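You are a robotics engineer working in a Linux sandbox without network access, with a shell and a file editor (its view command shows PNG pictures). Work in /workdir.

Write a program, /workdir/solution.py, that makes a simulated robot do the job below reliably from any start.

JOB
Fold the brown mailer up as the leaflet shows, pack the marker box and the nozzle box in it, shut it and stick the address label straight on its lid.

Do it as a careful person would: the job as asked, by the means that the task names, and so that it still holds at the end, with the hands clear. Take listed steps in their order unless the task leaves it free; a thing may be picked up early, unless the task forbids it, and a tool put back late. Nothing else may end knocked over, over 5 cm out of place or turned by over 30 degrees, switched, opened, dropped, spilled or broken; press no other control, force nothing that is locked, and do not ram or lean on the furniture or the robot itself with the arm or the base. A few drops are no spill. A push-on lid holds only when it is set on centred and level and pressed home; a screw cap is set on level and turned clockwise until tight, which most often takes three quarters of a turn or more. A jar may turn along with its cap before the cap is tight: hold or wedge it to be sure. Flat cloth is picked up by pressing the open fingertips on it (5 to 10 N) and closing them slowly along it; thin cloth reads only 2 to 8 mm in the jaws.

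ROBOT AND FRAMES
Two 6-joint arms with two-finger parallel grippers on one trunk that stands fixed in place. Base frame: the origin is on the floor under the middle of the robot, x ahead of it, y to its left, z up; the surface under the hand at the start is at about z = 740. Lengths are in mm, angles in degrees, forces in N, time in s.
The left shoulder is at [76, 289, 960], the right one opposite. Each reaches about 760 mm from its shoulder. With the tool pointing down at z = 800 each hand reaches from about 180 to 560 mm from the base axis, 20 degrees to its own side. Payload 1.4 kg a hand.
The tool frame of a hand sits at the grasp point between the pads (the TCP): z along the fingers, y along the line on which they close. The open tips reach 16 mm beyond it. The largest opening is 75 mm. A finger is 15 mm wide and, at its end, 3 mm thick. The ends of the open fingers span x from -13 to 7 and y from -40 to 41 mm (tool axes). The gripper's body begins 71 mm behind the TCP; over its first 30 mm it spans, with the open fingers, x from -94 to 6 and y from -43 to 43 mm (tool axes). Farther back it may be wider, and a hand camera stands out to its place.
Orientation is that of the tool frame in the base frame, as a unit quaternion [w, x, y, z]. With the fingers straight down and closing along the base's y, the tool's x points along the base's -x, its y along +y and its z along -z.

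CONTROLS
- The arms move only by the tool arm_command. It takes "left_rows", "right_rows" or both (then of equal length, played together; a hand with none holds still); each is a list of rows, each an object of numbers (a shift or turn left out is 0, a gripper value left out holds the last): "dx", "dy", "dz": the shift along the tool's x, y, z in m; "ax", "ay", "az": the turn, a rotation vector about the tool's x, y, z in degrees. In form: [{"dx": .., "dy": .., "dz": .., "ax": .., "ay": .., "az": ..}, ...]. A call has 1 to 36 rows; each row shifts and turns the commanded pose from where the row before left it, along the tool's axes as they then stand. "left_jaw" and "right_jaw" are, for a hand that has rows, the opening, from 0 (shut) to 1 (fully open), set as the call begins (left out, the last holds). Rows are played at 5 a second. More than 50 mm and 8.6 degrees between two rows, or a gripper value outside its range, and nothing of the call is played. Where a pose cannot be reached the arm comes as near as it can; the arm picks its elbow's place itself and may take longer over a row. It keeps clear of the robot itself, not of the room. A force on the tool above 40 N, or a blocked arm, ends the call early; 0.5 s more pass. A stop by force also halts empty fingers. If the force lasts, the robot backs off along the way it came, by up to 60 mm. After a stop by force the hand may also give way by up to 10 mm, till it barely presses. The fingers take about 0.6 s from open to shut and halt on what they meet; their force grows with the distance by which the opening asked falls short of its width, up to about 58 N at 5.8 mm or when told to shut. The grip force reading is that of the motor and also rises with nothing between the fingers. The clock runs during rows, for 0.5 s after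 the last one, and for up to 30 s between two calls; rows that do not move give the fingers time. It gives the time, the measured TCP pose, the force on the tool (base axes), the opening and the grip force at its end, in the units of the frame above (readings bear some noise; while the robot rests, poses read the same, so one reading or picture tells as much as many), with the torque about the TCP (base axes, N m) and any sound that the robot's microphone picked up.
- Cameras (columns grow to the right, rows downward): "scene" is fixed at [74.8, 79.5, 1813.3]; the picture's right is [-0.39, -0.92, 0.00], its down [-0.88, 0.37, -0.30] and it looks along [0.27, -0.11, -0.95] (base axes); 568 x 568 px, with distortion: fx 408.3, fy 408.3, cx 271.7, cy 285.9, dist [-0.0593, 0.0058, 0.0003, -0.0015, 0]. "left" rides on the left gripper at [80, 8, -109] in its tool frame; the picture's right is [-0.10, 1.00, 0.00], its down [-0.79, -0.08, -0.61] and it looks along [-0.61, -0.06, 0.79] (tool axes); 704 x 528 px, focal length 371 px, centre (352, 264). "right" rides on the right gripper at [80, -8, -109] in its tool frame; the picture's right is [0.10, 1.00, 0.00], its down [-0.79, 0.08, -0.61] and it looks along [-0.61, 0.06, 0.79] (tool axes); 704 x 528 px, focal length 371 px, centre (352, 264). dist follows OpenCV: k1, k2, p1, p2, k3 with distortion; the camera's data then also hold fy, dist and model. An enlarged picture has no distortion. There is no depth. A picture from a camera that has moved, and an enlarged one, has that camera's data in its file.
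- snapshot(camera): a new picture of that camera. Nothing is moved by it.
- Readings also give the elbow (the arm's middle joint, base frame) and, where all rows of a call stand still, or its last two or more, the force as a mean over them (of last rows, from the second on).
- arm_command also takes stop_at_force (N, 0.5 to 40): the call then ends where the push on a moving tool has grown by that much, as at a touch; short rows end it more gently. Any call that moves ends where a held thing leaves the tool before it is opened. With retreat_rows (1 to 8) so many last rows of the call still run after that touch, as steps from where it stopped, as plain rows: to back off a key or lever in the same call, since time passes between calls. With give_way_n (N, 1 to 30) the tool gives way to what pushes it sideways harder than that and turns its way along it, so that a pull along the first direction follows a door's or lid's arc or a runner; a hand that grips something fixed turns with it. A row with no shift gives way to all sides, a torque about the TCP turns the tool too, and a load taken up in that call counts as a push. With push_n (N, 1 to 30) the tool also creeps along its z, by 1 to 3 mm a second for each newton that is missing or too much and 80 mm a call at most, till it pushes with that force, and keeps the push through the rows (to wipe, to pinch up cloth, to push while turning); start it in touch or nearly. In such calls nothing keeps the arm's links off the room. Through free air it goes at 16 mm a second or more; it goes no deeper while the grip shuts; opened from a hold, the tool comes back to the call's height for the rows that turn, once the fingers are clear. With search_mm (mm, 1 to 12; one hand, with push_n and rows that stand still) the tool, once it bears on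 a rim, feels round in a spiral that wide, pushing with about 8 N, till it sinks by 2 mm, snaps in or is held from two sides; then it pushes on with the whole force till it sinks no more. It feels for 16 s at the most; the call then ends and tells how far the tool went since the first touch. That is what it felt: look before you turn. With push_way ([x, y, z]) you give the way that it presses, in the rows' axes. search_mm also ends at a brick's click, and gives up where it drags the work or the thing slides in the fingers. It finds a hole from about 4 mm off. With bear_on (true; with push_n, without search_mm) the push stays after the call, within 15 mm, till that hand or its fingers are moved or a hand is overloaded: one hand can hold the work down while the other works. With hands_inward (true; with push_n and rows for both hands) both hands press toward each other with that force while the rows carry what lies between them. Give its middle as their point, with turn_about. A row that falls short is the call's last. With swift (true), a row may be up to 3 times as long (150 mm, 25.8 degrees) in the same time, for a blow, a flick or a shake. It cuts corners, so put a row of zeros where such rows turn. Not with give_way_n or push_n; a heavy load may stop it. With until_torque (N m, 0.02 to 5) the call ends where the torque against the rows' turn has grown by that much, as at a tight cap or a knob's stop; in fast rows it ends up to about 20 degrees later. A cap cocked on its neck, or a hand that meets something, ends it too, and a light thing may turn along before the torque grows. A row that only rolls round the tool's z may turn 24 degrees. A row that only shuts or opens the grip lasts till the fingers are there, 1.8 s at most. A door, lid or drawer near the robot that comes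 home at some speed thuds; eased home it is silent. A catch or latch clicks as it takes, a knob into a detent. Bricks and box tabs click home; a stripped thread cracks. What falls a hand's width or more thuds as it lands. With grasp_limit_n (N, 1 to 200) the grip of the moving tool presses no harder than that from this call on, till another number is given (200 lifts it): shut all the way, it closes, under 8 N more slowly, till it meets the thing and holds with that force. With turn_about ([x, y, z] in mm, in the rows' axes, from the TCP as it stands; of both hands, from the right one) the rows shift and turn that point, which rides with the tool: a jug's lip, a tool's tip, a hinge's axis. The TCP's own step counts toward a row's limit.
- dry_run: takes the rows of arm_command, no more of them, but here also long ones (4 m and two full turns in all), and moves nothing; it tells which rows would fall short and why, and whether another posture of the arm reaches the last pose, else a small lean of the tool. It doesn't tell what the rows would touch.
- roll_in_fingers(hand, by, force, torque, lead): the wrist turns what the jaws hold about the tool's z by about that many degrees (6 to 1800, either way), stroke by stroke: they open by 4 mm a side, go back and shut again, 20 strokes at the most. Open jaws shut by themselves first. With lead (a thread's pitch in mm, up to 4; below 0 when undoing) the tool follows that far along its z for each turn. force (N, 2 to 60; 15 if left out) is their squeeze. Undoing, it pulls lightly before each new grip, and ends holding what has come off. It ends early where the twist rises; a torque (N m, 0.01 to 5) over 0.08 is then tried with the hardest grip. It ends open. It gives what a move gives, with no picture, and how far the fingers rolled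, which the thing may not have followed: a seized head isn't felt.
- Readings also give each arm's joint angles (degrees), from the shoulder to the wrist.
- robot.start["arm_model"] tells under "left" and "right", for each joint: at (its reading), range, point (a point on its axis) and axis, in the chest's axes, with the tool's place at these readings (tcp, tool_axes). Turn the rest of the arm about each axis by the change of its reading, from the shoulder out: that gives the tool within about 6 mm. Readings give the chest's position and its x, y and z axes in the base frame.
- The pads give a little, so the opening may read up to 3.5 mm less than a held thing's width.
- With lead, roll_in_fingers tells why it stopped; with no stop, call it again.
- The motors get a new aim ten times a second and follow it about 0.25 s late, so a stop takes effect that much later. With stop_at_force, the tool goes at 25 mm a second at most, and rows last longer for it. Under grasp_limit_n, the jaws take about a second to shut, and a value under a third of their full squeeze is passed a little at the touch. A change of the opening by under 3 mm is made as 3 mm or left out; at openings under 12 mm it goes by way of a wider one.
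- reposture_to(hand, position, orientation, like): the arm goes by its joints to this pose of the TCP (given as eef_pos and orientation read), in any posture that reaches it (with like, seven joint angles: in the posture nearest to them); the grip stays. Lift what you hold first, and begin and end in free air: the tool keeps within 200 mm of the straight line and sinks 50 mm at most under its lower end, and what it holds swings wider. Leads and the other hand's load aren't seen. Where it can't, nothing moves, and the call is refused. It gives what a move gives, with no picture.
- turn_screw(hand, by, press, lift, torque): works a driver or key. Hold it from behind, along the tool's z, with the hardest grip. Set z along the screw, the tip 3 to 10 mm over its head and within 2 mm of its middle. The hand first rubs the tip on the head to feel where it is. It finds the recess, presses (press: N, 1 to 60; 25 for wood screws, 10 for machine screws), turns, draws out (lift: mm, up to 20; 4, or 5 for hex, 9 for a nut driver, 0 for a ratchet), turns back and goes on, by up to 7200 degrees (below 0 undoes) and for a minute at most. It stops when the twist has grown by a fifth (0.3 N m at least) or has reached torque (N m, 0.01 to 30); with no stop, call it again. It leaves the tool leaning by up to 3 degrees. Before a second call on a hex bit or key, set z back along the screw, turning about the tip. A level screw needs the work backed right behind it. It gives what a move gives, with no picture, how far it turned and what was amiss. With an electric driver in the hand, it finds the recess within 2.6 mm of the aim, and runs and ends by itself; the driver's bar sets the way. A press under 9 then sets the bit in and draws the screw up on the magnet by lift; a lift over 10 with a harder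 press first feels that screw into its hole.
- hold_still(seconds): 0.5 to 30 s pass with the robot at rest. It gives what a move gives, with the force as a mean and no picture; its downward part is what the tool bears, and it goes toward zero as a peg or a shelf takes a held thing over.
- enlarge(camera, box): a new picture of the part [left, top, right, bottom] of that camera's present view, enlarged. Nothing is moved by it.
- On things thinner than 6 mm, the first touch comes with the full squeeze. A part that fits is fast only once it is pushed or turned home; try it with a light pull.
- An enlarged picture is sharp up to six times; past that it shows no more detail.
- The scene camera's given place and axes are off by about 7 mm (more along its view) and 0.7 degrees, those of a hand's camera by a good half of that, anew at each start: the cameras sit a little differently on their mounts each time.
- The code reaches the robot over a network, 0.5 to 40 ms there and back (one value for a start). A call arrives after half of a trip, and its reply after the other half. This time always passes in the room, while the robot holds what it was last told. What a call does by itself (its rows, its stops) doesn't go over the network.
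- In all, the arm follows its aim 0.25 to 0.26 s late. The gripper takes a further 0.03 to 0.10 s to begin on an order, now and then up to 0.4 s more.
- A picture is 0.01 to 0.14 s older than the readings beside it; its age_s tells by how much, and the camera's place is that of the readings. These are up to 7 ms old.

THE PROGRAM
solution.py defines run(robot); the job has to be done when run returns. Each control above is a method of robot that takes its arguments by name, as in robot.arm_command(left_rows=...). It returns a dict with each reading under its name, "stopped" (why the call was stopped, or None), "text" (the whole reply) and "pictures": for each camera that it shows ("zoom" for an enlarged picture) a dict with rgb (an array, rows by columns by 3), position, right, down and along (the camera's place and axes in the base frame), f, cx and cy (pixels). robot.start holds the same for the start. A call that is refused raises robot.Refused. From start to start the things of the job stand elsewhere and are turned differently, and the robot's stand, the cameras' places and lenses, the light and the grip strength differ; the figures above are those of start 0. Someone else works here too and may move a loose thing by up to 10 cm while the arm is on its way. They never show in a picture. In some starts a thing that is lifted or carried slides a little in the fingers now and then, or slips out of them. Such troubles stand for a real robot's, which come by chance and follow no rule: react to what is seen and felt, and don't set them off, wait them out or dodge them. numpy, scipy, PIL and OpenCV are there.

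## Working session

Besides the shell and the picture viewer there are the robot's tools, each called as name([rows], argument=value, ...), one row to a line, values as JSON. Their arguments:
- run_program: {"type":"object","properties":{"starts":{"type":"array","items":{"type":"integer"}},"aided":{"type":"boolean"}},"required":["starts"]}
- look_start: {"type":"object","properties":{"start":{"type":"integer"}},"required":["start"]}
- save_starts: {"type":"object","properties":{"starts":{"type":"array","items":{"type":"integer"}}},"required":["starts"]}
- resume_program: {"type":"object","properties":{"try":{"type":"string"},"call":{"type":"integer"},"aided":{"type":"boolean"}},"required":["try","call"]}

Start 0 reads:
time: 0.0
left_eef_pos: [321.9, 84.6, 957.5]
left_orientation: [0.001, 0.003, 1.0, -0.005]
left_contact_force: [0.0, 0.3, 0.3]
left_wrist_torque: [0.0, 0.03, 0.01]
left_width: 74.9
left_grip_force: 0.1
left_joint angles: [35.0, 22.4, 0.0, 82.8, 74.4, 89.5, 34.6]
left_elbow: [158.9, 231.2, 1204.0]
right_eef_pos: [346.6, -184.2, 956.7]
right_orientation: [-0.003, -0.001, 1.0, 0.003]
right_contact_force: [-0.1, 0.8, -0.1]
right_wrist_torque: [0.04, 0.04, 0.01]
right_width: 74.9
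right_grip_force: 0.1
right_joint angles: [19.1, 17.5, 0.0, 89.6, 73.1, 89.6, 19.0]
right_elbow: [154.0, -267.0, 1212.1]
chest position: [0.1, -0.0, 960.0]
chest axes: [[1.0, 0.0, 0.0], [0.0, 1.0, 0.0], [0.0, 0.0, 1.0]]
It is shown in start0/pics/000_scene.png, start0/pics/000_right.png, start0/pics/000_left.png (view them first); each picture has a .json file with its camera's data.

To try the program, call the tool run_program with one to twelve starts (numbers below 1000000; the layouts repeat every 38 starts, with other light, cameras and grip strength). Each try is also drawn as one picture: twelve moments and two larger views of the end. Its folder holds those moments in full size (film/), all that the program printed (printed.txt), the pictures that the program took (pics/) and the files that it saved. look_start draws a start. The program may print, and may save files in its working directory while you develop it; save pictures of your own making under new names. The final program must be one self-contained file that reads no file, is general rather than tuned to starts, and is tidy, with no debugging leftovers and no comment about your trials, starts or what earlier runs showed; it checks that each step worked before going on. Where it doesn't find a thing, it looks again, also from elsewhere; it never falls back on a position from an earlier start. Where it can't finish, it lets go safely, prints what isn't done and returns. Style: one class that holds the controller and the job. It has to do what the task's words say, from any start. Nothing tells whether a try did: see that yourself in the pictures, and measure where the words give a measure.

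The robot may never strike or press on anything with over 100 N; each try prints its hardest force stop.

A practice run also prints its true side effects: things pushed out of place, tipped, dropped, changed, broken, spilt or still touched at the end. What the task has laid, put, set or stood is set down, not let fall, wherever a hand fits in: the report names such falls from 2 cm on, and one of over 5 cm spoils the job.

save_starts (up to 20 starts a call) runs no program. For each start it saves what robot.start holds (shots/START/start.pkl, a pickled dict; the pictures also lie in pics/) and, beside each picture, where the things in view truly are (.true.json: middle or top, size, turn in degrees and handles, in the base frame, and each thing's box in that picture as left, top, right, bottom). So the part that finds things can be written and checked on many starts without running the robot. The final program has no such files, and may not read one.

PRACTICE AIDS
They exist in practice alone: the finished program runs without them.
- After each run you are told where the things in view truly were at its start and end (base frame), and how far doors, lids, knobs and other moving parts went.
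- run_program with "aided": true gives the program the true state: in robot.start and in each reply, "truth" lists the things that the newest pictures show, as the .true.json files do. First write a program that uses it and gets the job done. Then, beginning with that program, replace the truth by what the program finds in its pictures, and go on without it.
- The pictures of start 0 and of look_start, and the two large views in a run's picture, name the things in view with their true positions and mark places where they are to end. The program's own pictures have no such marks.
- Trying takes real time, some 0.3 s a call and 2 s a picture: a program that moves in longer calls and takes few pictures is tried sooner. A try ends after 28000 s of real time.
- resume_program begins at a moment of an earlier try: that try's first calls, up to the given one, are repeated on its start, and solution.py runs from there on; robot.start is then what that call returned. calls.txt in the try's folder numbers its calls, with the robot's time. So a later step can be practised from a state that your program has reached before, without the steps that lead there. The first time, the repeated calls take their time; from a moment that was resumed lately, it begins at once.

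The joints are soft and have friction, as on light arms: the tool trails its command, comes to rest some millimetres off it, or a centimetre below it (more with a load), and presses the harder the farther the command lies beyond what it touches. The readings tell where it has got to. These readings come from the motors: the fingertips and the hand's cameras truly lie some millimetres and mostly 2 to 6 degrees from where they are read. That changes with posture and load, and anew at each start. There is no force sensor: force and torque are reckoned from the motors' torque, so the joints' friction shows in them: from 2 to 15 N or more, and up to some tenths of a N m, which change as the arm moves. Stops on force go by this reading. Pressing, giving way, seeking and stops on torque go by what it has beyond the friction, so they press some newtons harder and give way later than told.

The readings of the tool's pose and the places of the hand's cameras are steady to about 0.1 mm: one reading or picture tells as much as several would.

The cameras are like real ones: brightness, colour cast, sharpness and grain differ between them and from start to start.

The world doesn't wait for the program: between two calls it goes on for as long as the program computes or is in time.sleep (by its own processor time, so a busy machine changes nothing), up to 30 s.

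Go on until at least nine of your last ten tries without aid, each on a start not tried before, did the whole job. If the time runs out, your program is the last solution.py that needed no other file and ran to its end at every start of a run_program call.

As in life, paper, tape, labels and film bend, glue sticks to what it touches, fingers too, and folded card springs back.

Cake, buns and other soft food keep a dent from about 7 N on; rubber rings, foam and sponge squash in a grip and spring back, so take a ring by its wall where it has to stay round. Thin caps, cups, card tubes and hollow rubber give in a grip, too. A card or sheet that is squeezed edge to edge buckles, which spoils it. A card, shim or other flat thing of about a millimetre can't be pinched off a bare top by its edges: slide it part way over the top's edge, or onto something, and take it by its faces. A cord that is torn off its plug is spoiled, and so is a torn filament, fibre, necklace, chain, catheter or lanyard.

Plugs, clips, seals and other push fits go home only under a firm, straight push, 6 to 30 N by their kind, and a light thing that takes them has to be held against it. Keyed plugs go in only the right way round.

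```bash
cd /workdir; ls -laR . | head -50; cat start0/pics/*.json; nproc; free -g; python3 -V
```

```text
.:
total 16
drwxr-xr-x  4 agent agent 4096 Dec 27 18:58 .
drwxr-xr-x 22 root  root  4096 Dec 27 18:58 ..
drwxr-xr-x  2 agent agent 4096 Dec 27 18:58 pics
drwxr-xr-x  3 agent agent 4096 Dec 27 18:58 start0

./pics:
total 8
drwxr-xr-x 2 agent agent 4096 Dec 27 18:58 .
drwxr-xr-x 4 agent agent 4096 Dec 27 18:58 ..

./start0:
total 12
drwxr-xr-x 3 agent agent 4096 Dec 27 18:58 .
drwxr-xr-x 4 agent agent 4096 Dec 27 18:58 ..
drwxr-xr-x 2 agent agent 4096 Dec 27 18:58 pics

./start0/pics:
total 1456
drwxr-xr-x 2 agent agent   4096 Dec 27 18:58 .
drwxr-xr-x 3 agent agent   4096 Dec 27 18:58 ..
-rw-r--r-- 1 agent agent    195 Jan  1  1970 000_left.json
-rw-r--r-- 1 agent agent 508434 Jan  1  1970 000_left.png
-rw-r--r-- 1 agent agent    196 Jan  1  1970 000_right.json
-rw-r--r-- 1 agent agent 424365 Jan  1  1970 000_right.png
-rw-r--r-- 1 agent agent    271 Jan  1  1970 000_scene.json
-rw-r--r-- 1 agent agent 529642 Jan  1  1970 000_scene.png
{"position": [242.2, 94.3, 1067.1], "right": [0.1041, 0.9945, -0.0115], "down": [0.7857, -0.0751, 0.614], "along": [0.6098, -0.073, -0.7892], "f": 370.6, "cx": 352.0, "cy": 264.0, "age_s": 0.041}{"position": [267.3, -193.2, 1066.5], "right": [-0.0991, 0.9951, 0.0051], "down": [0.7906, 0.0756, 0.6077], "along": [0.6043, 0.0642, -0.7942], "f": 370.6, "cx": 352.0, "cy": 264.0, "age_s": 0.03}{"position": [74.8, 79.5, 1813.3], "right": [-0.3863, -0.9224, 0.0], "down": [-0.8809, 0.369, -0.2965], "along": [0.2734, -0.1145, -0.955], "f": 408.3, "cx": 271.7, "cy": 285.9, "fy": 408.3, "dist": [-0.0593, 0.0058, 0.0003, -0.0015, 0], "model": "radial", "age_s": 0.11}2
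               total        used        free      shared  buff/cache   available
Mem:               3           0           3           0           0           3
Swap:              0           0           0
Python 3.13.15
```

View /workdir/start0/pics/000_scene.png

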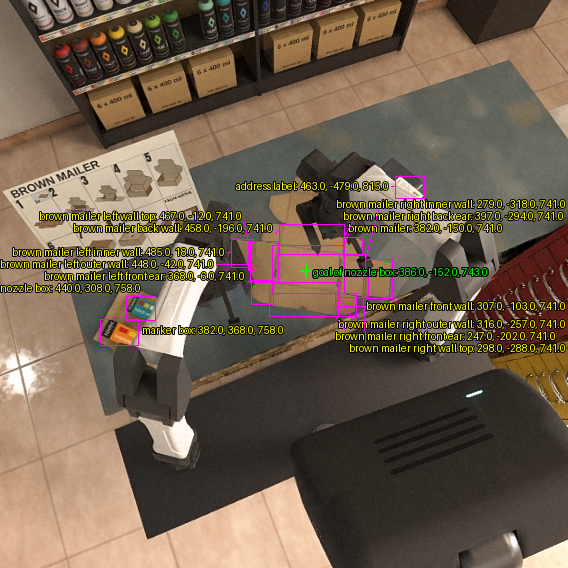

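View /workdir/start0/pics/000_right.png

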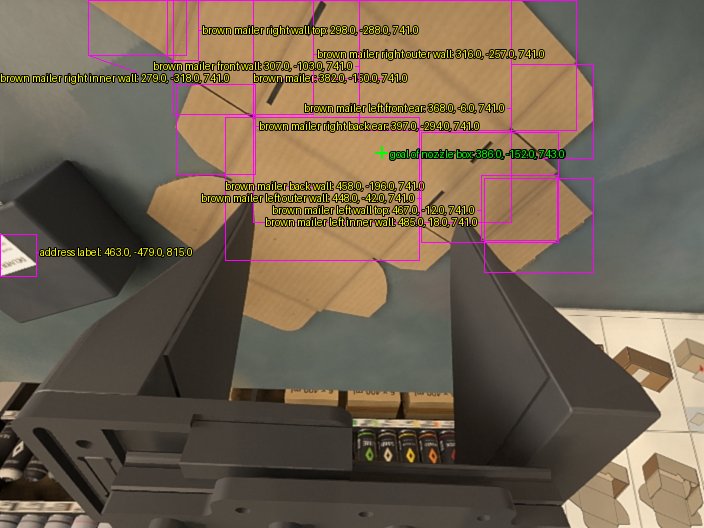

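View /workdir/start0/pics/000_left.png

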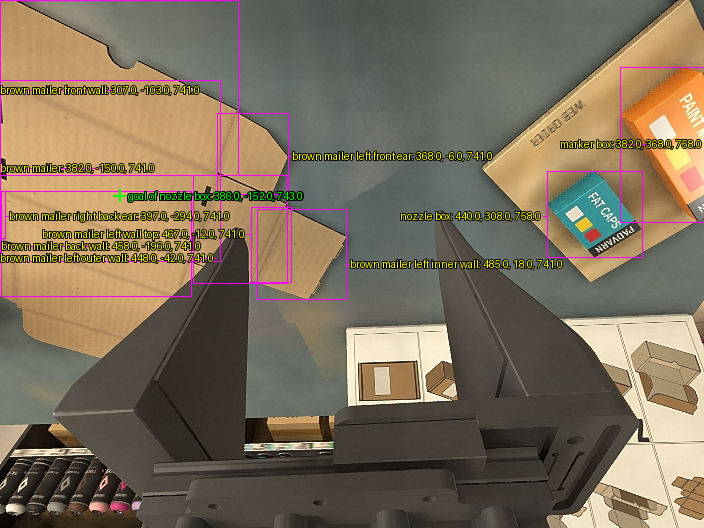

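save_starts(starts=[0,1,2,3,4,5,6,7,8,9,10,11,12,13,14,15,16,17,18,19])

```text
shots/0: start.pkl, pics/000_scene.true.json, pics/000_right.true.json, pics/000_left.true.json
shots/1: start.pkl, pics/000_scene.true.json, pics/000_right.true.json, pics/000_left.true.json
shots/2: start.pkl, pics/000_scene.true.json, pics/000_right.true.json, pics/000_left.true.json
shots/3: start.pkl, pics/000_scene.true.json, pics/000_right.true.json, pics/000_left.true.json
shots/4: start.pkl, pics/000_scene.true.json, pics/000_right.true.json, pics/000_left.true.json
shots/5: start.pkl, pics/000_scene.true.json, pics/000_right.true.json, pics/000_left.true.json
shots/6: start.pkl, pics/000_scene.true.json, pics/000_right.true.json, pics/000_left.true.json
shots/7: start.pkl, pics/000_scene.true.json, pics/000_right.true.json, pics/000_left.true.json
shots/8: start.pkl, pics/000_scene.true.json, pics/000_right.true.json, pics/000_left.true.json
shots/9: start.pkl, pics/000_scene.true.json, pics/000_right.true.json, pics/000_left.true.json
shots/10: start.pkl, pics/000_scene.true.json, pics/000_right.true.json, pics/000_left.true.json
shots/11: start.pkl, pics/000_scene.true.json, pics/000_right.true.json, pics/000_left.true.json
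shots/12: start.pkl, pics/000_scene.true.json, pics/000_right.true.json, pics/000_left.true.json
shots/13: start.pkl, pics/000_scene.true.json, pics/000_right.true.json, pics/000_left.true.json
shots/14: start.pkl, pics/000_scene.true.json, pics/000_right.true.json, pics/000_left.true.json
shots/15: start.pkl, pics/000_scene.true.json, pics/000_right.true.json, pics/000_left.true.json
shots/16: start.pkl, pics/000_scene.true.json, pics/000_right.true.json, pics/000_left.true.json
shots/17: start.pkl, pics/000_scene.true.json, pics/000_right.true.json, pics/000_left.true.json
shots/18: start.pkl, pics/000_scene.true.json, pics/000_right.true.json, pics/000_left.true.json
shots/19: start.pkl, pics/000_scene.true.json, pics/000_right.true.json, pics/000_left.true.json
```

save_starts(starts=[20,21,22,23,24,25,26,27,28,29,30,31,32,33,34,35,36,37])

```text
shots/20: start.pkl, pics/000_scene.true.json, pics/000_right.true.json, pics/000_left.true.json
shots/21: start.pkl, pics/000_scene.true.json, pics/000_right.true.json, pics/000_left.true.json
shots/22: start.pkl, pics/000_scene.true.json, pics/000_right.true.json, pics/000_left.true.json
shots/23: start.pkl, pics/000_scene.true.json, pics/000_right.true.json, pics/000_left.true.json
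shots/24: start.pkl, pics/000_scene.true.json, pics/000_right.true.json, pics/000_left.true.json
shots/25: start.pkl, pics/000_scene.true.json, pics/000_right.true.json, pics/000_left.true.json
shots/26: start.pkl, pics/000_scene.true.json, pics/000_right.true.json, pics/000_left.true.json
shots/27: start.pkl, pics/000_scene.true.json, pics/000_right.true.json, pics/000_left.true.json
shots/28: start.pkl, pics/000_scene.true.json, pics/000_right.true.json, pics/000_left.true.json
shots/29: start.pkl, pics/000_scene.true.json, pics/000_right.true.json, pics/000_left.true.json
shots/30: start.pkl, pics/000_scene.true.json, pics/000_right.true.json, pics/000_left.true.json
shots/31: start.pkl, pics/000_scene.true.json, pics/000_right.true.json, pics/000_left.true.json
shots/32: start.pkl, pics/000_scene.true.json, pics/000_right.true.json, pics/000_left.true.json
shots/33: start.pkl, pics/000_scene.true.json, pics/000_right.true.json, pics/000_left.true.json
shots/34: start.pkl, pics/000_scene.true.json, pics/000_right.true.json, pics/000_left.true.json
shots/35: start.pkl, pics/000_scene.true.json, pics/000_right.true.json, pics/000_left.true.json
shots/36: start.pkl, pics/000_scene.true.json, pics/000_right.true.json, pics/000_left.true.json
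shots/37: start.pkl, pics/000_scene.true.json, pics/000_right.true.json, pics/000_left.true.json
```

```bash
cd /workdir; ls shots/0 shots/0/pics; python3 -c "
import json,pickle
d=json.load(open('shots/0/pics/000_scene.true.json'))
print(type(d))
for t in (d if isinstance(d,list) else d.get('things',d)): print(t)
s=pickle.load(open('shots/0/start.pkl','rb'))
for k,v in s.items():
    if k!='pictures': print(k, repr(v)[:2500])
"
```

```text
shots/0:
pics
start.pkl

shots/0/pics:
000_left.json
000_left.png
000_left.true.json
000_right.json
000_right.png
000_right.true.json
000_scene.json
000_scene.png
000_scene.true.json
<class 'dict'>
{'name': 'brown mailer', 'centre': [382.0, -150.0, 741.0], 'size': [186.0, 113.0, 3.0], 'yaw': -122.0, 'tilt': 0, 'foot_top_z': [740.0, 743.0], 'box': [272, 245, 344, 293]}
{'name': 'marker box', 'centre': [382.0, 368.0, 758.0], 'size': [48.0, 135.0, 20.0], 'yaw': -46.0, 'tilt': 0, 'foot_top_z': [748.0, 768.0], 'box': [100, 319, 138, 345]}
{'name': 'brown mailer inside', 'top': [386.0, -152.0, 743.0], 'size': [142.0, 86.0], 'yaw': -122.0}
{'name': 'nozzle box', 'centre': [440.0, 308.0, 758.0], 'size': [46.0, 75.0, 20.0], 'yaw': -46.0, 'tilt': 0, 'foot_top_z': [748.0, 768.0], 'box': [126, 296, 155, 320]}
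{'name': 'address label', 'centre': [463.0, -479.0, 815.0], 'size': [50.0, 85.0, 0.0], 'yaw': -68.0, 'tilt': 0, 'foot_top_z': [814.0, 816.0], 'box': [395, 176, 424, 198]}
{'name': 'brown mailer right outer wall', 'centre': [316.0, -257.0, 741.0], 'moves': 'turns', 'axis': [-0.85, 0.52, 0.0], 'pivot': [333.0, -229.0, 741.0], 'now': -0.0, 'shut_open': [90.0, 0.0], 'box': [339, 254, 365, 297]}
{'name': 'brown mailer front wall', 'centre': [307.0, -103.0, 741.0], 'moves': 'turns', 'axis': [0.52, 0.85, 0.0], 'pivot': [334.0, -120.0, 741.0], 'now': 0.0, 'shut_open': [90.0, 0.0], 'box': [269, 282, 338, 316]}
{'name': 'brown mailer left front ear', 'centre': [368.0, -6.0, 741.0], 'handles': [[381.0, 9.0, 741.0]], 'moves': 'turns', 'axis': [0.85, -0.52, 0.0], 'pivot': [353.0, -26.0, 741.0], 'now': -0.0, 'shut_open': [90.0, 0.0], 'box': [251, 280, 273, 304]}
{'name': 'brown mailer right front ear', 'centre': [247.0, -202.0, 741.0], 'handles': [[241.0, -221.0, 741.0]], 'moves': 'turns', 'axis': [-0.85, 0.52, 0.0], 'pivot': [259.0, -179.0, 741.0], 'now': -0.0, 'shut_open': [90.0, 0.0], 'box': [335, 293, 356, 316]}
{'name': 'brown mailer back wall', 'centre': [458.0, -196.0, 741.0], 'moves': 'turns', 'axis': [-0.52, -0.85, 0.0], 'pivot': [430.0, -179.0, 741.0], 'now': -0.0, 'shut_open': [90.0, 0.0], 'box': [279, 224, 344, 254]}
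{'name': 'brown mailer right wall top', 'centre': [298.0, -288.0, 741.0], 'moves': 'turns', 'axis': [-0.85, 0.52, 0.0], 'pivot': [299.0, -285.0, 741.0], 'now': 0.0, 'shut_open': [90.0, 0.0], 'box': [363, 271, 368, 296]}
{'name': 'brown mailer right back ear', 'centre': [397.0, -294.0, 741.0], 'handles': [[383.0, -308.0, 741.0]], 'moves': 'turns', 'axis': [-0.85, 0.52, 0.0], 'pivot': [412.0, -273.0, 741.0], 'now': 0.0, 'shut_open': [90.0, 0.0], 'box': [343, 237, 362, 255]}
{'name': 'brown mailer right inner wall', 'centre': [279.0, -318.0, 741.0], 'handles': [[266.0, -338.0, 741.0]], 'moves': 'turns', 'axis': [-0.85, 0.52, 0.0], 'pivot': [296.0, -291.0, 741.0], 'now': 0.0, 'shut_open': [90.0, 0.0], 'box': [365, 259, 392, 298]}
{'name': 'brown mailer left outer wall', 'centre': [448.0, -42.0, 741.0], 'moves': 'turns', 'axis': [0.85, -0.52, 0.0], 'pivot': [431.0, -70.0, 741.0], 'now': -0.0, 'shut_open': [90.0, 0.0], 'box': [250, 241, 278, 282]}
{'name': 'brown mailer left wall top', 'centre': [467.0, -12.0, 741.0], 'moves': 'turns', 'axis': [0.85, -0.52, 0.0], 'pivot': [465.0, -15.0, 741.0], 'now': 0.0, 'shut_open': [90.0, 0.0], 'box': [248, 242, 255, 270]}
{'name': 'brown mailer left inner wall', 'centre': [485.0, 18.0, 741.0], 'handles': [[498.0, 39.0, 741.0]], 'moves': 'turns', 'axis': [0.85, -0.52, 0.0], 'pivot': [469.0, -9.0, 741.0], 'now': 0.0, 'shut_open': [90.0, 0.0], 'box': [231, 239, 253, 267]}
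stopped None
text 'time: 0.0\nleft_eef_pos: [321.9, 84.6, 957.5]\nleft_orientation: [0.001, 0.003, 1.0, -0.005]\nleft_contact_force: [0.0, 0.3, 0.3]\nleft_wrist_torque: [0.0, 0.03, 0.01]\nleft_width: 74.9\nleft_grip_force: 0.1\nleft_joint angles: [35.0, 22.4, 0.0, 82.8, 74.4, 89.5, 34.6]\nleft_elbow: [158.9, 231.2, 1204.0]\nright_eef_pos: [346.6, -184.2, 956.7]\nright_orientation: [-0.003, -0.001, 1.0, 0.003]\nright_contact_force: [-0.1, 0.8, -0.1]\nright_wrist_torque: [0.04, 0.04, 0.01]\nright_width: 74.9\nright_grip_force: 0.1\nright_joint angles: [19.1, 17.5, 0.0, 89.6, 73.1, 89.6, 19.0]\nright_elbow: [154.0, -267.0, 1212.1]\nchest position: [0.1, -0.0, 960.0]\nchest axes: [[1.0, 0.0, 0.0], [0.0, 1.0, 0.0], [0.0, 0.0, 1.0]]'
time 0.0
left_eef_pos [321.9, 84.6, 957.5]
left_orientation [0.001, 0.003, 1.0, -0.005]
left_contact_force [0.0, 0.3, 0.3]
left_wrist_torque [0.0, 0.03, 0.01]
left_width 74.9
left_grip_force 0.1
left_joint angles [35.0, 22.4, 0.0, 82.8, 74.4, 89.5, 34.6]
left_elbow [158.9, 231.2, 1204.0]
right_eef_pos [346.6, -184.2, 956.7]
right_orientation [-0.003, -0.001, 1.0, 0.003]
right_contact_force [-0.1, 0.8, -0.1]
right_wrist_torque [0.04, 0.04, 0.01]
right_width 74.9
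right_grip_force 0.1
right_joint angles [19.1, 17.5, 0.0, 89.6, 73.1, 89.6, 19.0]
right_elbow [154.0, -267.0, 1212.1]
chest position [0.1, -0.0, 960.0]
chest axes [[1.0, 0.0, 0.0], [0.0, 1.0, 0.0], [0.0, 0.0, 1.0]]
arm_model {'left': {'at': [34.96, 22.36, 0.0, 82.81, 74.43, 89.53, 34.63], 'range': [[-148.0, 173.0], [-88.0, 118.0], [0.0, 0.0], [2.0, 175.0], [-88.0, 88.0], [2.0, 178.0], [-118.0, 118.0]], 'point': [[60.0, 300.0, -40.9], [76.4, 288.5, 0.0], [76.4, 288.5, 0.0], [158.7, 231.0, 244.1], [365.3, 86.4, 237.9], [398.2, 63.5, 164.2], [365.8, 85.8, 128.6]], 'axis': [[0.0, 0.0, -1.0], [0.5731, 0.8195, 0.0], [0.0, 0.0, 0.0], [0.5731, 0.8195, 0.0], [0.5731, 0.8195, 0.0], [0.8195, -0.5731, 0.007], [-0.001, 0.0107, 0.9999]], 'slides': [False, False, False, False, False, False, False], 'tcp': [322.0, 84.7, -2.4], 'tool_axes': [[-1.0, 0.0059, -0.0011], [0.0059, 0.9999, -0.0107], [0.001, -0.0107, -0.9999]]}, 'right': {'at': [19.12, 17.53, 0.0, 89.61, 73.08, 89.58, 19.0], 'range': [[-148.0, 173.0], [-88.0, 118.0], [0.0, 0.0], [2.0, 175.0], [-88.0, 88.0], [2.0, 178.0], [-118.0, 118.0]], 'point': [[60.0, -300.0, -40.9], [78.9, -293.4, 0.0], [78.9, -293.4, 0.0], [154.0, -267.4, 251.7], [391.9, -184.9, 236.9], [429.0, -172.1, 162.7], [391.5, -184.8, 127.6]], 'axis': [[0.0, 0.0, 1.0], [-0.3276, 0.9448, 0.0], [0.0, 0.0, 0.0], [-0.3276, 0.9448, 0.0], [-0.3276, 0.9448, 0.0], [-0.9448, -0.3276, 0.0039], [-0.0061, 0.0056, -1.0]], 'slides': [False, False, False, False, False, False, False], 'tcp': [346.7, -184.2, -3.2], 'tool_axes': [[-1.0, -0.0022, 0.006], [-0.0021, 1.0, 0.0056], [-0.0061, 0.0056, -1.0]]}}
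```

```bash
cd /workdir; cat > summ.py <<'E'
import json,pickle,numpy as np
for i in range(38):
    T={}
    for c in ['scene','left','right']:
        d=json.load(open(f'shots/{i}/pics/000_{c}.true.json'))
        for t in d['things']: T[t['name']]=t
    s=pickle.load(open(f'shots/{i}/start.pkl','rb'))
    def f(n):
        t=T.get(n)
        if not t: return '--'
        return '%s %s %d'%([int(x) for x in t['centre']],[int(x) for x in t['size']],t['yaw'])
    print(i,f('brown mailer'),'|',f('marker box'),'|',f('nozzle box'),'|',f('address label'), [n for n in T if not n.startswith('brown') and n not in('marker box','nozzle box','address label')])
E
python3 summ.py | tr -d ',' ; python3 -c "
import json
d=json.load(open('shots/0/pics/000_scene.true.json')); print({k:v for k,v in d.items() if k!='things'})"
```

```text
0 [382 -150 741] [186 113 3] -122 | [382 368 758] [48 135 20] -46 | [440 308 758] [46 75 20] -46 | [463 -479 815] [50 85 0] -68 []
1 [477 57 741] [186 113 3] -64 | [522 435 758] [48 135 20] 27 | [597 473 758] [46 75 20] 27 | [647 -278 815] [50 85 0] -83 []
2 [400 -154 741] [186 113 3] -84 | [456 243 758] [48 135 20] -148 | [385 198 758] [46 75 20] -148 | [468 -418 815] [50 85 0] -126 []
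3 [424 -50 741] [186 113 3] -106 | [463 416 758] [48 135 20] -130 | [408 352 758] [46 75 20] -130 | [443 -287 815] [50 85 0] -115 []
4 [272 5 741] [186 113 3] -93 | [361 427 758] [48 135 20] -87 | [365 343 758] [46 75 20] -87 | [358 -413 815] [50 85 0] -59 []
5 [365 -44 741] [186 113 3] -100 | [281 346 758] [48 135 20] 41 | [345 401 758] [46 75 20] 41 | [354 -411 815] [50 85 0] -68 ['label feeder' 'web order board' 'web order leaflet']
6 [455 -174 741] [186 113 3] -108 | [460 273 758] [48 135 20] -139 | [397 218 758] [46 75 20] -139 | [506 -484 815] [50 85 0] -69 ['web order board']
7 [429 -138 741] [186 113 3] -102 | [436 293 758] [48 135 20] 82 | [448 376 758] [46 75 20] 82 | [554 -444 815] [50 85 0] -115 ['web order board']
8 [418 -154 741] [186 113 3] -105 | [411 289 758] [48 135 20] 153 | [336 327 758] [46 75 20] 153 | [385 -485 815] [50 85 0] -80 ['web order board']
9 [487 -97 741] [186 113 3] -113 | [498 334 758] [48 135 20] -88 | [501 250 758] [46 75 20] -88 | [545 -381 815] [50 85 0] -98 ['web order board']
10 [368 -25 741] [186 113 3] -88 | [394 466 758] [48 135 20] -68 | [425 388 758] [46 75 20] -68 | [484 -400 815] [50 85 0] -70 []
11 [427 43 741] [186 113 3] -113 | [385 406 758] [48 135 20] -8 | [468 394 758] [46 75 20] -8 | [516 -371 815] [50 85 0] -59 ['web order board']
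12 [472 -11 741] [186 113 3] -118 | [520 389 758] [48 135 20] -112 | [488 312 758] [46 75 20] -112 | [516 -431 815] [50 85 0] -98 ['web order board']
13 [287 113 741] [186 113 3] -102 | [345 510 758] [48 135 20] -28 | [419 471 758] [46 75 20] -28 | [417 -276 815] [50 85 0] -60 []
14 [368 -129 741] [186 113 3] -77 | [398 247 758] [48 135 20] 77 | [418 328 758] [46 75 20] 77 | [495 -453 815] [50 85 0] -75 []
15 [352 -96 741] [186 113 3] -88 | [396 333 758] [48 135 20] -107 | [371 253 758] [46 75 20] -107 | [400 -486 815] [50 85 0] -96 ['web order board']
16 [282 -9 741] [186 113 3] -120 | [369 345 758] [48 135 20] -154 | [293 309 758] [46 75 20] -154 | -- []
17 [476 15 741] [186 113 3] -120 | [422 301 758] [48 135 20] 30 | [495 343 758] [46 75 20] 30 | [546 -380 815] [50 85 0] -85 ['web order board']
18 [278 24 741] [186 113 3] -101 | [410 493 758] [48 135 20] -160 | [331 465 758] [46 75 20] -160 | [382 -331 815] [50 85 0] -77 []
19 [425 -7 741] [186 113 3] -122 | [412 367 758] [48 135 20] 103 | [392 449 758] [46 75 20] 103 | [483 -347 815] [50 85 0] -116 ['web order board' 'label feeder']
20 [431 -94 741] [186 113 3] -68 | [483 335 758] [48 135 20] -48 | [539 273 758] [46 75 20] -48 | [585 -403 815] [50 85 0] -59 ['web order board']
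21 [368 -92 741] [186 113 3] -80 | [506 294 758] [48 135 20] -123 | [460 223 758] [46 75 20] -123 | [481 -483 815] [50 85 0] -56 []
22 [467 -180 741] [186 113 3] -100 | [482 166 758] [48 135 20] 81 | [496 248 758] [46 75 20] 81 | [556 -513 815] [50 85 0] -87 ['web order board']
23 [365 56 741] [186 113 3] -93 | [427 455 758] [48 135 20] -65 | [463 379 758] [46 75 20] -65 | [530 -334 815] [50 85 0] -99 []
24 [447 -25 741] [186 113 3] -54 | [443 370 758] [48 135 20] 26 | [518 406 758] [46 75 20] 26 | [567 -350 815] [50 85 0] -124 ['web order board']
25 [470 5 741] [186 113 3] -96 | [653 351 758] [48 135 20] -166 | [571 330 758] [46 75 20] -166 | [632 -367 815] [50 85 0] -123 []
26 [473 -37 741] [186 113 3] -119 | [506 414 758] [48 135 20] -91 | [505 330 758] [46 75 20] -91 | [534 -321 815] [50 85 0] -103 ['web order board' 'label feeder']
27 [443 -13 741] [186 113 3] -119 | [489 385 758] [48 135 20] 118 | [451 459 758] [46 75 20] 118 | [561 -268 815] [50 85 0] -129 ['web order board']
28 [367 80 741] [186 113 3] -109 | [422 478 758] [48 135 20] 22 | [500 510 758] [46 75 20] 22 | [430 -309 815] [50 85 0] -80 ['web order board']
29 [370 -145 741] [186 113 3] -105 | [306 312 758] [48 135 20] -76 | [327 231 758] [46 75 20] -76 | [440 -448 815] [50 85 0] -90 []
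30 [356 -171 741] [186 113 3] -113 | [347 242 758] [48 135 20] 48 | [403 304 758] [46 75 20] 48 | [375 -500 815] [50 85 0] -66 []
31 [325 -120 741] [186 113 3] -73 | [348 263 758] [48 135 20] 176 | [264 269 758] [46 75 20] 176 | [338 -429 815] [50 85 0] -103 []
32 [284 -226 741] [186 113 3] -83 | [314 192 758] [48 135 20] 89 | [316 276 758] [46 75 20] 89 | [384 -447 815] [50 85 0] -108 []
33 [430 -177 741] [186 113 3] -100 | [430 357 758] [48 135 20] -109 | [403 278 758] [46 75 20] -109 | [534 -420 815] [50 85 0] -86 []
34 [376 -113 741] [186 113 3] -96 | [476 280 758] [48 135 20] 138 | [413 336 758] [46 75 20] 138 | [436 -479 815] [50 85 0] -107 []
35 [408 -31 741] [186 113 3] -90 | [412 330 758] [48 135 20] 32 | [483 375 758] [46 75 20] 32 | [463 -379 815] [50 85 0] -95 []
36 [448 85 741] [186 113 3] -124 | [497 435 758] [48 135 20] -145 | [428 387 758] [46 75 20] -145 | [457 -351 815] [50 85 0] -84 ['web order board']
37 [380 -65 741] [186 113 3] -96 | [403 277 758] [48 135 20] 83 | [413 360 758] [46 75 20] 83 | [536 -386 815] [50 85 0] -66 ['web order board']
{'time_s': 0.0}
```

```bash
cd /workdir; python3 -c "
from PIL import Image
W=Image.new('RGB',(568*3,568*2))
for k,i in enumerate([1,2,3,4,5,6]):
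    W.paste(Image.open(f'shots/{i}/pics/000_scene.png'),((k%3)*568,(k//3)*568))
W.save('/tmp/m.png')"
```

```text
(no output)
```

View /tmp/m.png

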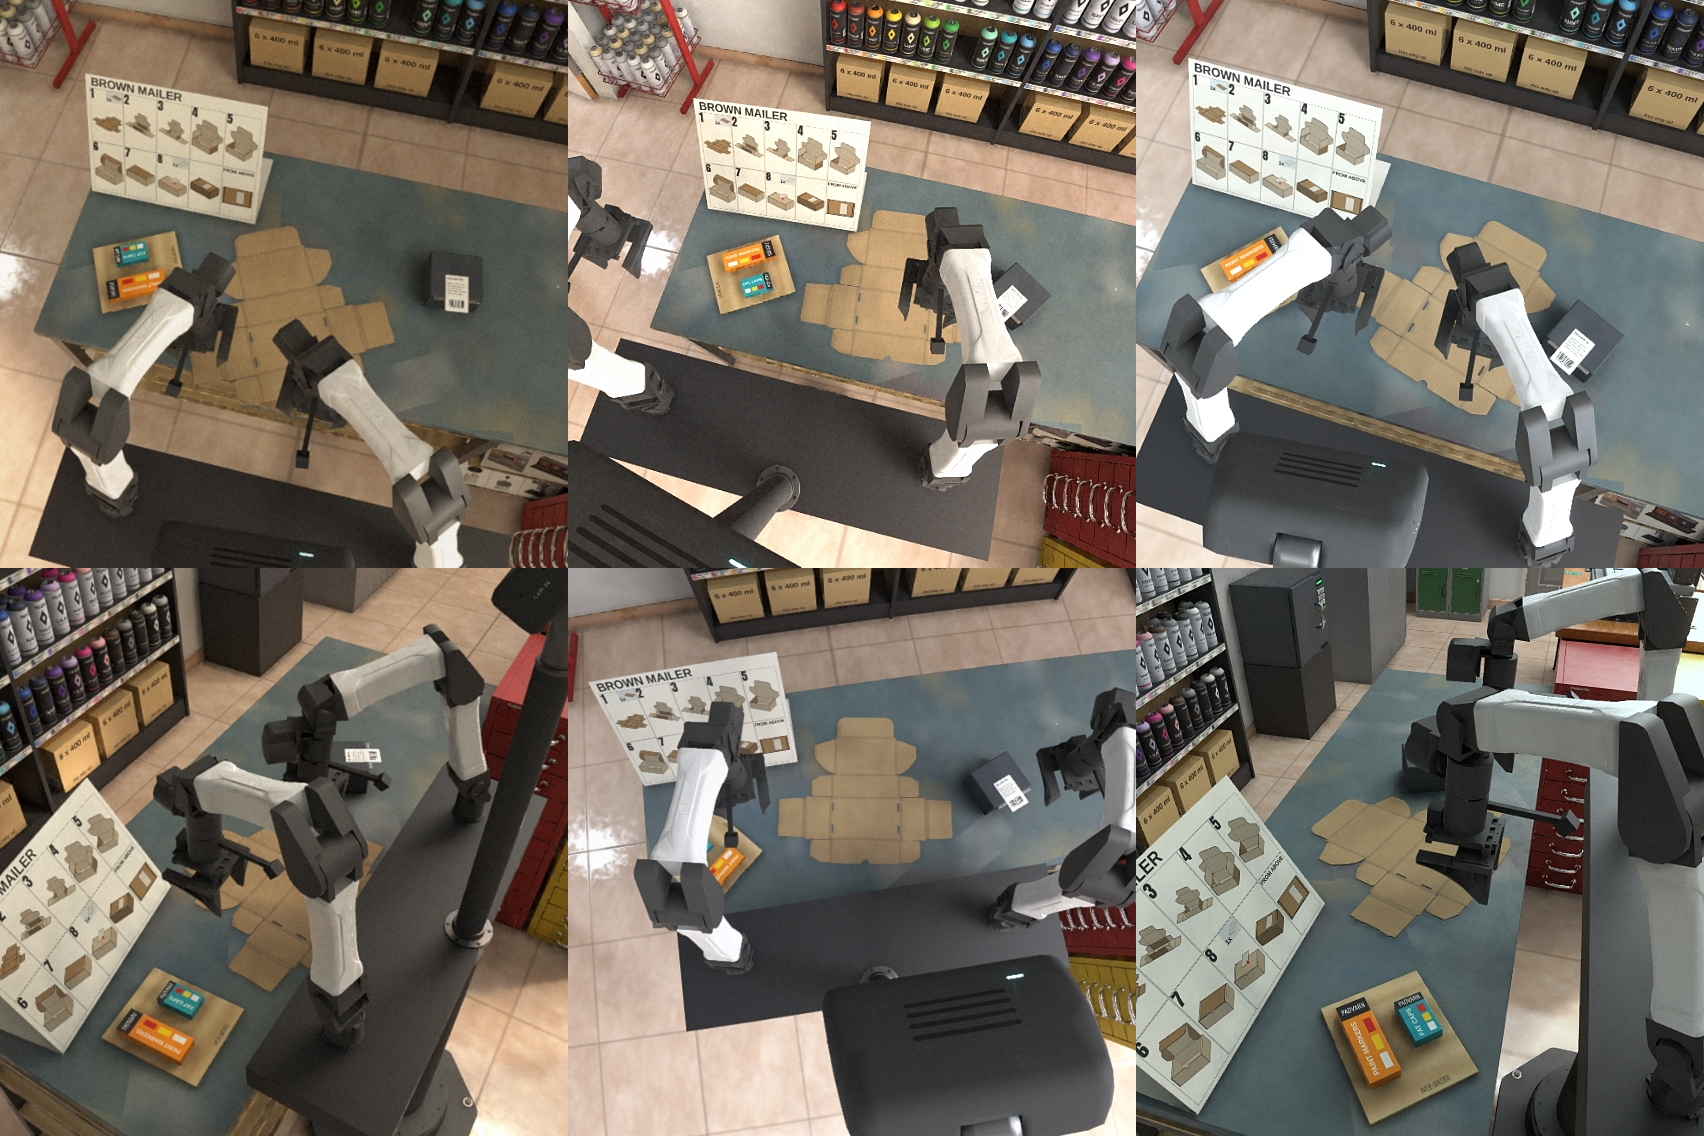

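```bash
cd /workdir; cat > solution.py <<'E'
import numpy as np, json
from PIL import Image
def run(robot):
    print(json.dumps(robot.start.get('truth'))[:100])
    for k,b in enumerate([[80,70,180,170],[170,80,270,180],[80,130,180,230],[170,130,270,230],[400,235,500,335]]):
        r=robot.enlarge(camera='scene',box=b)
        print(r['text'], r['pictures'].keys(), r['pictures']['zoom']['rgb'].shape)
    print([a for a in dir(robot)])
E
python3 -c "
import json
for i in [5]:
  T={}
  for c in ['scene','left','right']:
    for t in json.load(open(f'shots/{i}/pics/000_{c}.true.json'))['things']: T[t['name']]=t
  for t in T.values():
    t.pop('box',None); print(json.dumps(t).replace('\"','').replace('.0,',',').replace('.0]',']'))
"
```

```text
{name: brown mailer, centre: [365, -44, 741], size: [186, 113, 3], yaw: -100, tilt: 0, foot_top_z: [740, 743]}
{name: marker box, centre: [281, 346, 758], size: [48, 135, 20], yaw: 41, tilt: 0, foot_top_z: [748, 768]}
{name: brown mailer inside, top: [369, -45, 743], size: [142, 86], yaw: -100.0}
{name: nozzle box, centre: [345, 401, 758], size: [46, 75, 20], yaw: 41, tilt: 0, foot_top_z: [748, 768]}
{name: address label, centre: [354, -411, 815], size: [50, 85, 0], yaw: -68, tilt: 0, foot_top_z: [814, 816]}
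{name: label feeder, centre: [392, -395, 777], size: [120, 118, 75], yaw: -68, tilt: 0, foot_top_z: [740, 815]}
{name: brown mailer left inner wall, centre: [399, 150, 741], handles: [[403, 174, 741]], moves: turns, axis: [0.99, -0.17, 0], pivot: [393, 119, 741], now: 0, shut_open: [90, 0]}
{name: brown mailer left wall top, centre: [393, 116, 741], moves: turns, axis: [0.99, -0.17, 0], pivot: [392, 112, 741], now: 0, shut_open: [90, 0]}
{name: web order board, centre: [320, 366, 744], size: [170, 200, 8], yaw: 41, tilt: 0, foot_top_z: [740, 748]}
{name: brown mailer left outer wall, centre: [387, 80, 741], moves: turns, axis: [0.99, -0.17, 0], pivot: [381, 48, 741], now: -0, shut_open: [90, 0]}
{name: brown mailer left front ear, centre: [299, 84, 741], handles: [[306, 103, 741]], moves: turns, axis: [0.99, -0.17, 0], pivot: [292, 60, 741], now: -0, shut_open: [90, 0]}
{name: brown mailer left back ear, centre: [471, 55, 741], handles: [[471, 74, 741]], moves: turns, axis: [0.99, -0.17, 0], pivot: [469, 29, 741], now: 0, shut_open: [90, 0]}
{name: brown mailer right inner wall, centre: [332, -238, 741], handles: [[328, -262, 741]], moves: turns, axis: [-0.99, 0.17, 0], pivot: [337, -207, 741], now: 0, shut_open: [90, 0]}
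{name: web order leaflet, centre: [646, 322, 873], size: [420, 193, 265], yaw: -90, tilt: 0, foot_top_z: [740, 1005]}
{name: brown mailer right wall top, centre: [338, -203, 741], moves: turns, axis: [-0.99, 0.17, 0], pivot: [338, -200, 741], now: 0, shut_open: [90, 0]}
{name: brown mailer front wall, centre: [278, -29, 741], moves: turns, axis: [0.17, 0.99, 0], pivot: [310, -34, 741], now: 0, shut_open: [90, 0]}
```

run_program(starts=[1], aided=true)

```text
start 1: the program ran to its end; ended at 0 s after 5 calls; force stops 0; side effects: none; picture: runs/003_start1/film.png
truly, at the start (base frame, mm): brown mailer middle [477.0, 57.0, 741.0], turned -64.0 degrees; marker box middle [522.0, 435.0, 758.0], turned 27.0 degrees; brown mailer inside top [480.0, 59.0, 743.0], turned -64.0 degrees; nozzle box middle [597.0, 473.0, 758.0], turned 27.0 degrees; address label middle [647.0, -278.0, 815.0], turned -83.0 degrees; brown mailer left inner wall middle [391.0, 235.0, 741.0], turned to 0.0 degrees (shut 90.0, open 0.0); brown mailer left wall top middle [407.0, 203.0, 741.0], turned to 0.0 degrees (shut 90.0, open 0.0); brown mailer left front ear middle [348.0, 123.0, 741.0], turned to -0.0 degrees (shut 90.0, open 0.0); brown mailer left outer wall middle [422.0, 171.0, 741.0], turned to -0.0 degrees (shut 90.0, open 0.0); brown mailer front wall middle [397.0, 19.0, 741.0], turned to 0.0 degrees (shut 90.0, open 0.0); brown mailer left back ear middle [506.0, 199.0, 741.0], turned to 0.0 degrees (shut 90.0, open 0.0); brown mailer right front ear middle [448.0, -84.0, 741.0], turned to -0.0 degrees (shut 90.0, open 0.0); brown mailer back wall middle [557.0, 96.0, 741.0], turned to -0.0 degrees (shut 90.0, open 0.0); brown mailer left lid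 wing middle [590.0, 229.0, 741.0], turned to 0.0 degrees (shut 90.0, open 0.0); brown mailer right outer wall middle [531.0, -56.0, 741.0], turned to -0.0 degrees (shut 90.0, open 0.0); brown mailer right wall top middle [547.0, -88.0, 741.0], turned to 0.0 degrees (shut 90.0, open 0.0)
truly, at the end (base frame, mm): brown mailer middle [477.0, 57.0, 741.0], turned -64.0 degrees; marker box middle [522.0, 435.0, 758.0], turned 27.0 degrees; brown mailer inside top [480.0, 59.0, 743.0], turned -64.0 degrees; nozzle box middle [597.0, 473.0, 758.0], turned 27.0 degrees; address label middle [647.0, -278.0, 815.0], turned -83.0 degrees; brown mailer left inner wall middle [391.0, 235.0, 741.0], turned to 0.0 degrees (shut 90.0, open 0.0); brown mailer left wall top middle [407.0, 203.0, 741.0], turned to 0.0 degrees (shut 90.0, open 0.0); brown mailer left front ear middle [348.0, 123.0, 741.0], turned to -0.0 degrees (shut 90.0, open 0.0); brown mailer left outer wall middle [422.0, 171.0, 741.0], turned to -0.0 degrees (shut 90.0, open 0.0); brown mailer front wall middle [397.0, 19.0, 741.0], turned to 0.0 degrees (shut 90.0, open 0.0); brown mailer left back ear middle [506.0, 199.0, 741.0], turned to 0.0 degrees (shut 90.0, open 0.0); brown mailer right front ear middle [448.0, -84.0, 741.0], turned to -0.0 degrees (shut 90.0, open 0.0); brown mailer back wall middle [557.0, 96.0, 741.0], turned to -0.0 degrees (shut 90.0, open 0.0); brown mailer left lid wing middle [590.0, 229.0, 741.0], turned to 0.0 degrees (shut 90.0, open 0.0); brown mailer right outer wall middle [531.0, -56.0, 741.0], turned to -0.0 degrees (shut 90.0, open 0.0); brown mailer right wall top middle [547.0, -88.0, 741.0], turned to 0.0 degrees (shut 90.0, open 0.0)
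truly, parts that move: brown mailer left inner wall turns from 90 (shut) to 0 (open) degrees: 0 at the start, 0 to 0 on the way, 0 at the end; brown mailer left wall top turns from 90 (shut) to 0 (open) degrees: 0 at the start, 0 to 0 on the way, 0 at the end; brown mailer left front ear turns from 90 (shut) to 0 (open) degrees: -0 at the start, -0 to -0 on the way, -0 at the end; brown mailer left outer wall turns from 90 (shut) to 0 (open) degrees: -0 at the start, -0 to -0 on the way, -0 at the end; brown mailer front wall turns from 90 (shut) to 0 (open) degrees: 0 at the start, 0 to 0 on the way, 0 at the end; brown mailer left back ear turns from 90 (shut) to 0 (open) degrees: 0 at the start, 0 to 0 on the way, 0 at the end; brown mailer right front ear turns from 90 (shut) to 0 (open) degrees: -0 at the start, -0 to -0 on the way, -0 at the end; brown mailer back wall turns from 90 (shut) to 0 (open) degrees: -0 at the start, -0 to -0 on the way, -0 at the end
[{"name": "brown mailer", "centre": [477.0, 57.0, 741.0], "size": [186.0, 113.0, 3.0], "yaw": -64.0,
5.56 times; it has an f, cx and cy of its own dict_keys(['zoom']) (568, 568, 3)
5.61 times; it has an f, cx and cy of its own dict_keys(['zoom']) (568, 568, 3)
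5.61 times; it has an f, cx and cy of its own dict_keys(['zoom']) (568, 568, 3)
5.64 times; it has an f, cx and cy of its own dict_keys(['zoom']) (568, 568, 3)
5.58 times; it has an f, cx and cy of its own dict_keys(['zoom']) (568, 568, 3)
['Refused', '__class__', '__delattr__', '__dict__', '__dir__', '__doc__', '__eq__', '__firstlineno__', '__format__', '__ge__', '__getattr__', '__getattribute__', '__getstate__', '__gt__', '__hash__', '__init__', '__init_subclass__', '__le__', '__lt__', '__module__', '__ne__', '__new__', '__reduce__', '__reduce_ex__', '__repr__', '__setattr__', '__sizeof__', '__static_attributes__', '__str__', '__subclasshook__', '__weakref__', '_answer', '_n', 'start']
```

```bash
cd /workdir; ls runs/003_start1 runs/003_start1/pics; python3 -c "
from PIL import Image
import glob
f=sorted(glob.glob('runs/003_start1/pics/*zoom*.png'))
W=Image.new('RGB',(568*2,568*2))
for k,i in enumerate(f[:4]):
    W.paste(Image.open(i),((k%2)*568,(k//2)*568))
W.save('/tmp/m.png')"
```

```text
runs/003_start1:
calls.txt
film
film.png
pics
printed.txt
solution.py

runs/003_start1/pics:
000_left.json
000_left.png
000_right.json
000_right.png
000_scene.json
000_scene.png
001_zoom.json
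001_zoom.png
002_zoom.json
002_zoom.png
003_zoom.json
003_zoom.png
004_zoom.json
004_zoom.png
005_zoom.json
005_zoom.png
```

View /tmp/m.png

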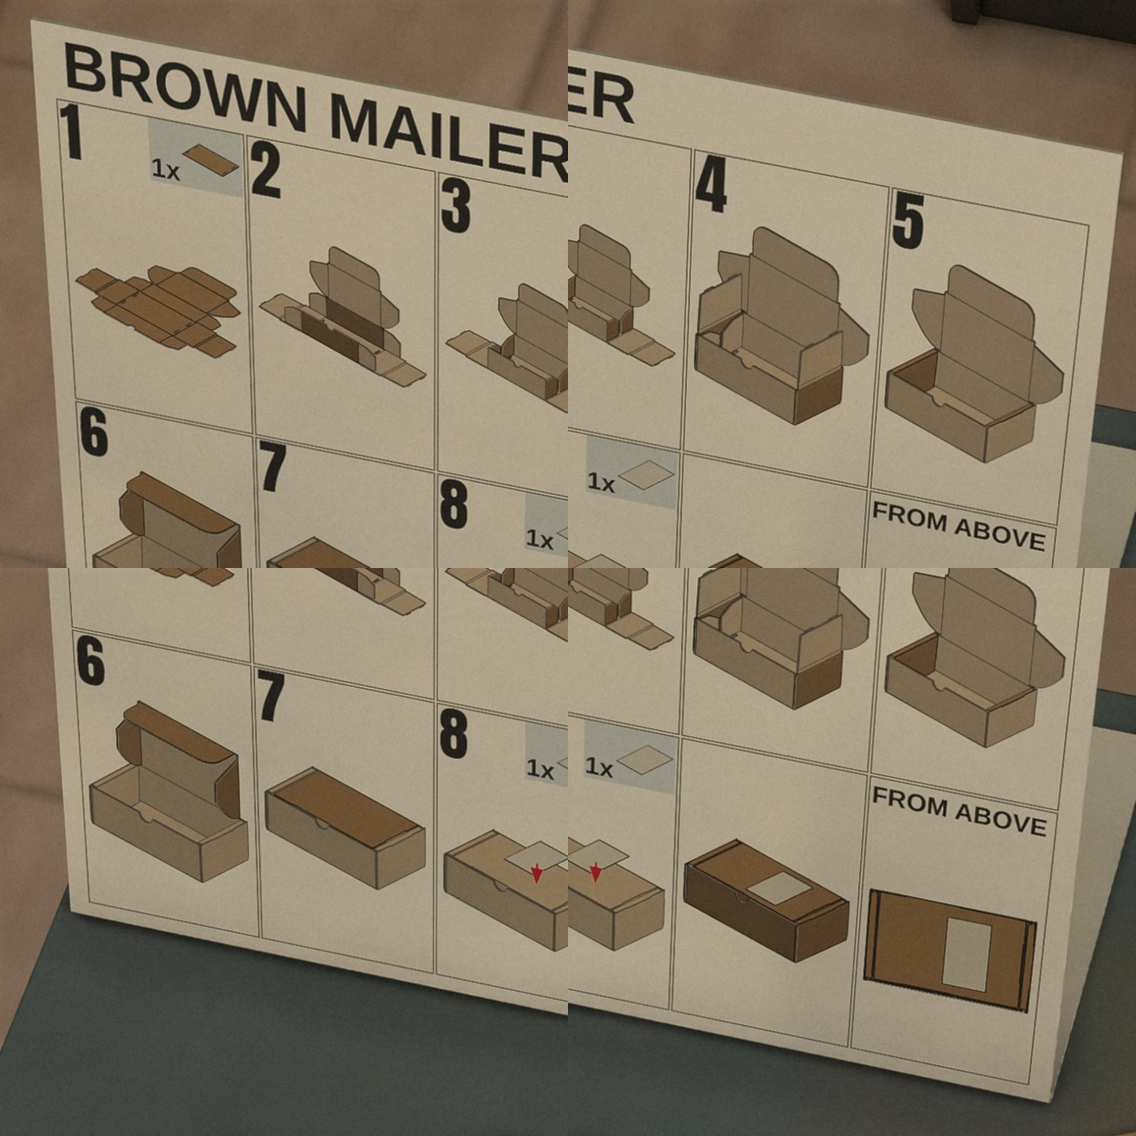

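```bash
mkdir -p /workdir/dev; cd /workdir; pip list 2>/dev/null | head -30
cat > dev/base.py <<'E'
import numpy as np, json, pickle, os
from scipy.spatial.transform import Rotation as Rot
def rv(v): return Rot.from_rotvec(np.radians(np.asarray(v,float))).as_matrix()
def vr(R): return np.degrees(Rot.from_matrix(R).as_rotvec())
def quat(q): return Rot.from_quat([q[1],q[2],q[3],q[0]]).as_matrix()
def unit(v): v=np.asarray(v,float); return v/np.linalg.norm(v)
def T(p,R=np.eye(3)):
    M=np.eye(4); M[:3,:3]=R; M[:3,3]=p; return M
def frame(z,x):
    z=unit(z); x=np.asarray(x,float); x=unit(x-z*(x@z)); return np.c_[x,np.cross(z,x),z]
DOWN=frame([0,0,-1],[-1,0,0])
np.set_printoptions(precision=1,suppress=True,linewidth=170)
class Ctl:
    def __init__(s,robot):
        s.robot=robot; s.r=robot.start; s.n=0
        s.cmd={h:s.pose(h) for h in('left','right')}
    def pose(s,h): return T(s.r[h+'_eef_pos'],quat(s.r[h+'_orientation']))
    def call(s,name,**k):
        r=getattr(s.robot,name)(**k); s.n+=1
        if 'left_eef_pos' in r: s.r=r
        return r
    def path(s,h,goals,step=25,turn=7):
        out=[]; a=s.cmd[h]
        for g in goals:
            w=vr(a[:3,:3].T@g[:3,:3]); d=g[:3,3]-a[:3,3]
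            n=max(1,int(np.ceil(max(np.linalg.norm(d)/step,np.linalg.norm(w)/turn))))
            out+=[T(a[:3,3]+d*i/n,a[:3,:3]@rv(w*i/n)) for i in range(1,n+1)]
            a=g
        return out
    def go(s,step=25,turn=7,**k):
        P={h:s.path(h,k.pop(h),step,turn) for h in('left','right') if h in k}
        n=max(len(p) for p in P.values())
        for h in P: P[h]+=[P[h][-1]]*(n-len(P[h]))
        for i in range(0,n,36):
            a=dict(k)
            for h in P:
                rows=[]
                for g in P[h][i:i+36]:
                    D=np.linalg.inv(s.cmd[h])@g; s.cmd[h]=g
                    rows.append(dict(zip(('dx','dy','dz','ax','ay','az'),map(float,[*D[:3,3]/1000,*vr(D[:3,:3])]))))
                a[h+'_rows']=rows
            r=s.call('arm_command',**a)
            if r['stopped']:
                print('STOP',r['stopped'])
                for h in P: s.cmd[h]=s.pose(h)
                break
        return r
    def rep(s,h,tag=''):
        m=s.pose(h); c=s.cmd[h]
        print(s.n,tag,h[0],'pos',m[:3,3],'err',m[:3,3]-c[:3,3],vr(m[:3,:3]@c[:3,:3].T),'F',np.array(s.r[h+'_contact_force']),'w',s.r[h+'_width'],'q',np.array(s.r[h+'_joint angles']))
E
cat > solution.py <<'E'
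import sys; sys.path.insert(0,'/workdir/dev')
from base import *
def run(robot):
    print(os.getcwd())
    c=Ctl(robot)
    for h in('left','right'): c.rep(h)
    r=c.go(left=[T([300,330,1000],DOWN)],right=[T([300,-330,1000],DOWN)])
    print(r['text']); print(r.keys(), r['pictures'].keys())
    for h in('left','right'): c.rep(h)
    r=c.go(left=[c.cmd['left']]*3,right=[c.cmd['right']]*3)
    for h in('left','right'): c.rep(h)
    for b in [[195,130,395,330],[195,130,295,230],[285,130,385,230],[195,215,295,315],[285,215,385,315],[385,165,480,260]]:
        c.call('enlarge',camera='scene',box=b)
    c.go(right=[T([320,-420,900],DOWN)]); c.rep('right')
    c.call('snapshot',camera='right')
    c.go(right=[T([310,-425,850],DOWN)]); c.rep('right')
    c.call('snapshot',camera='right')
    print(c.call('dry_run',right_rows=[dict(dx=-0.3)])['text'])
E
```

```text
(no output)
```

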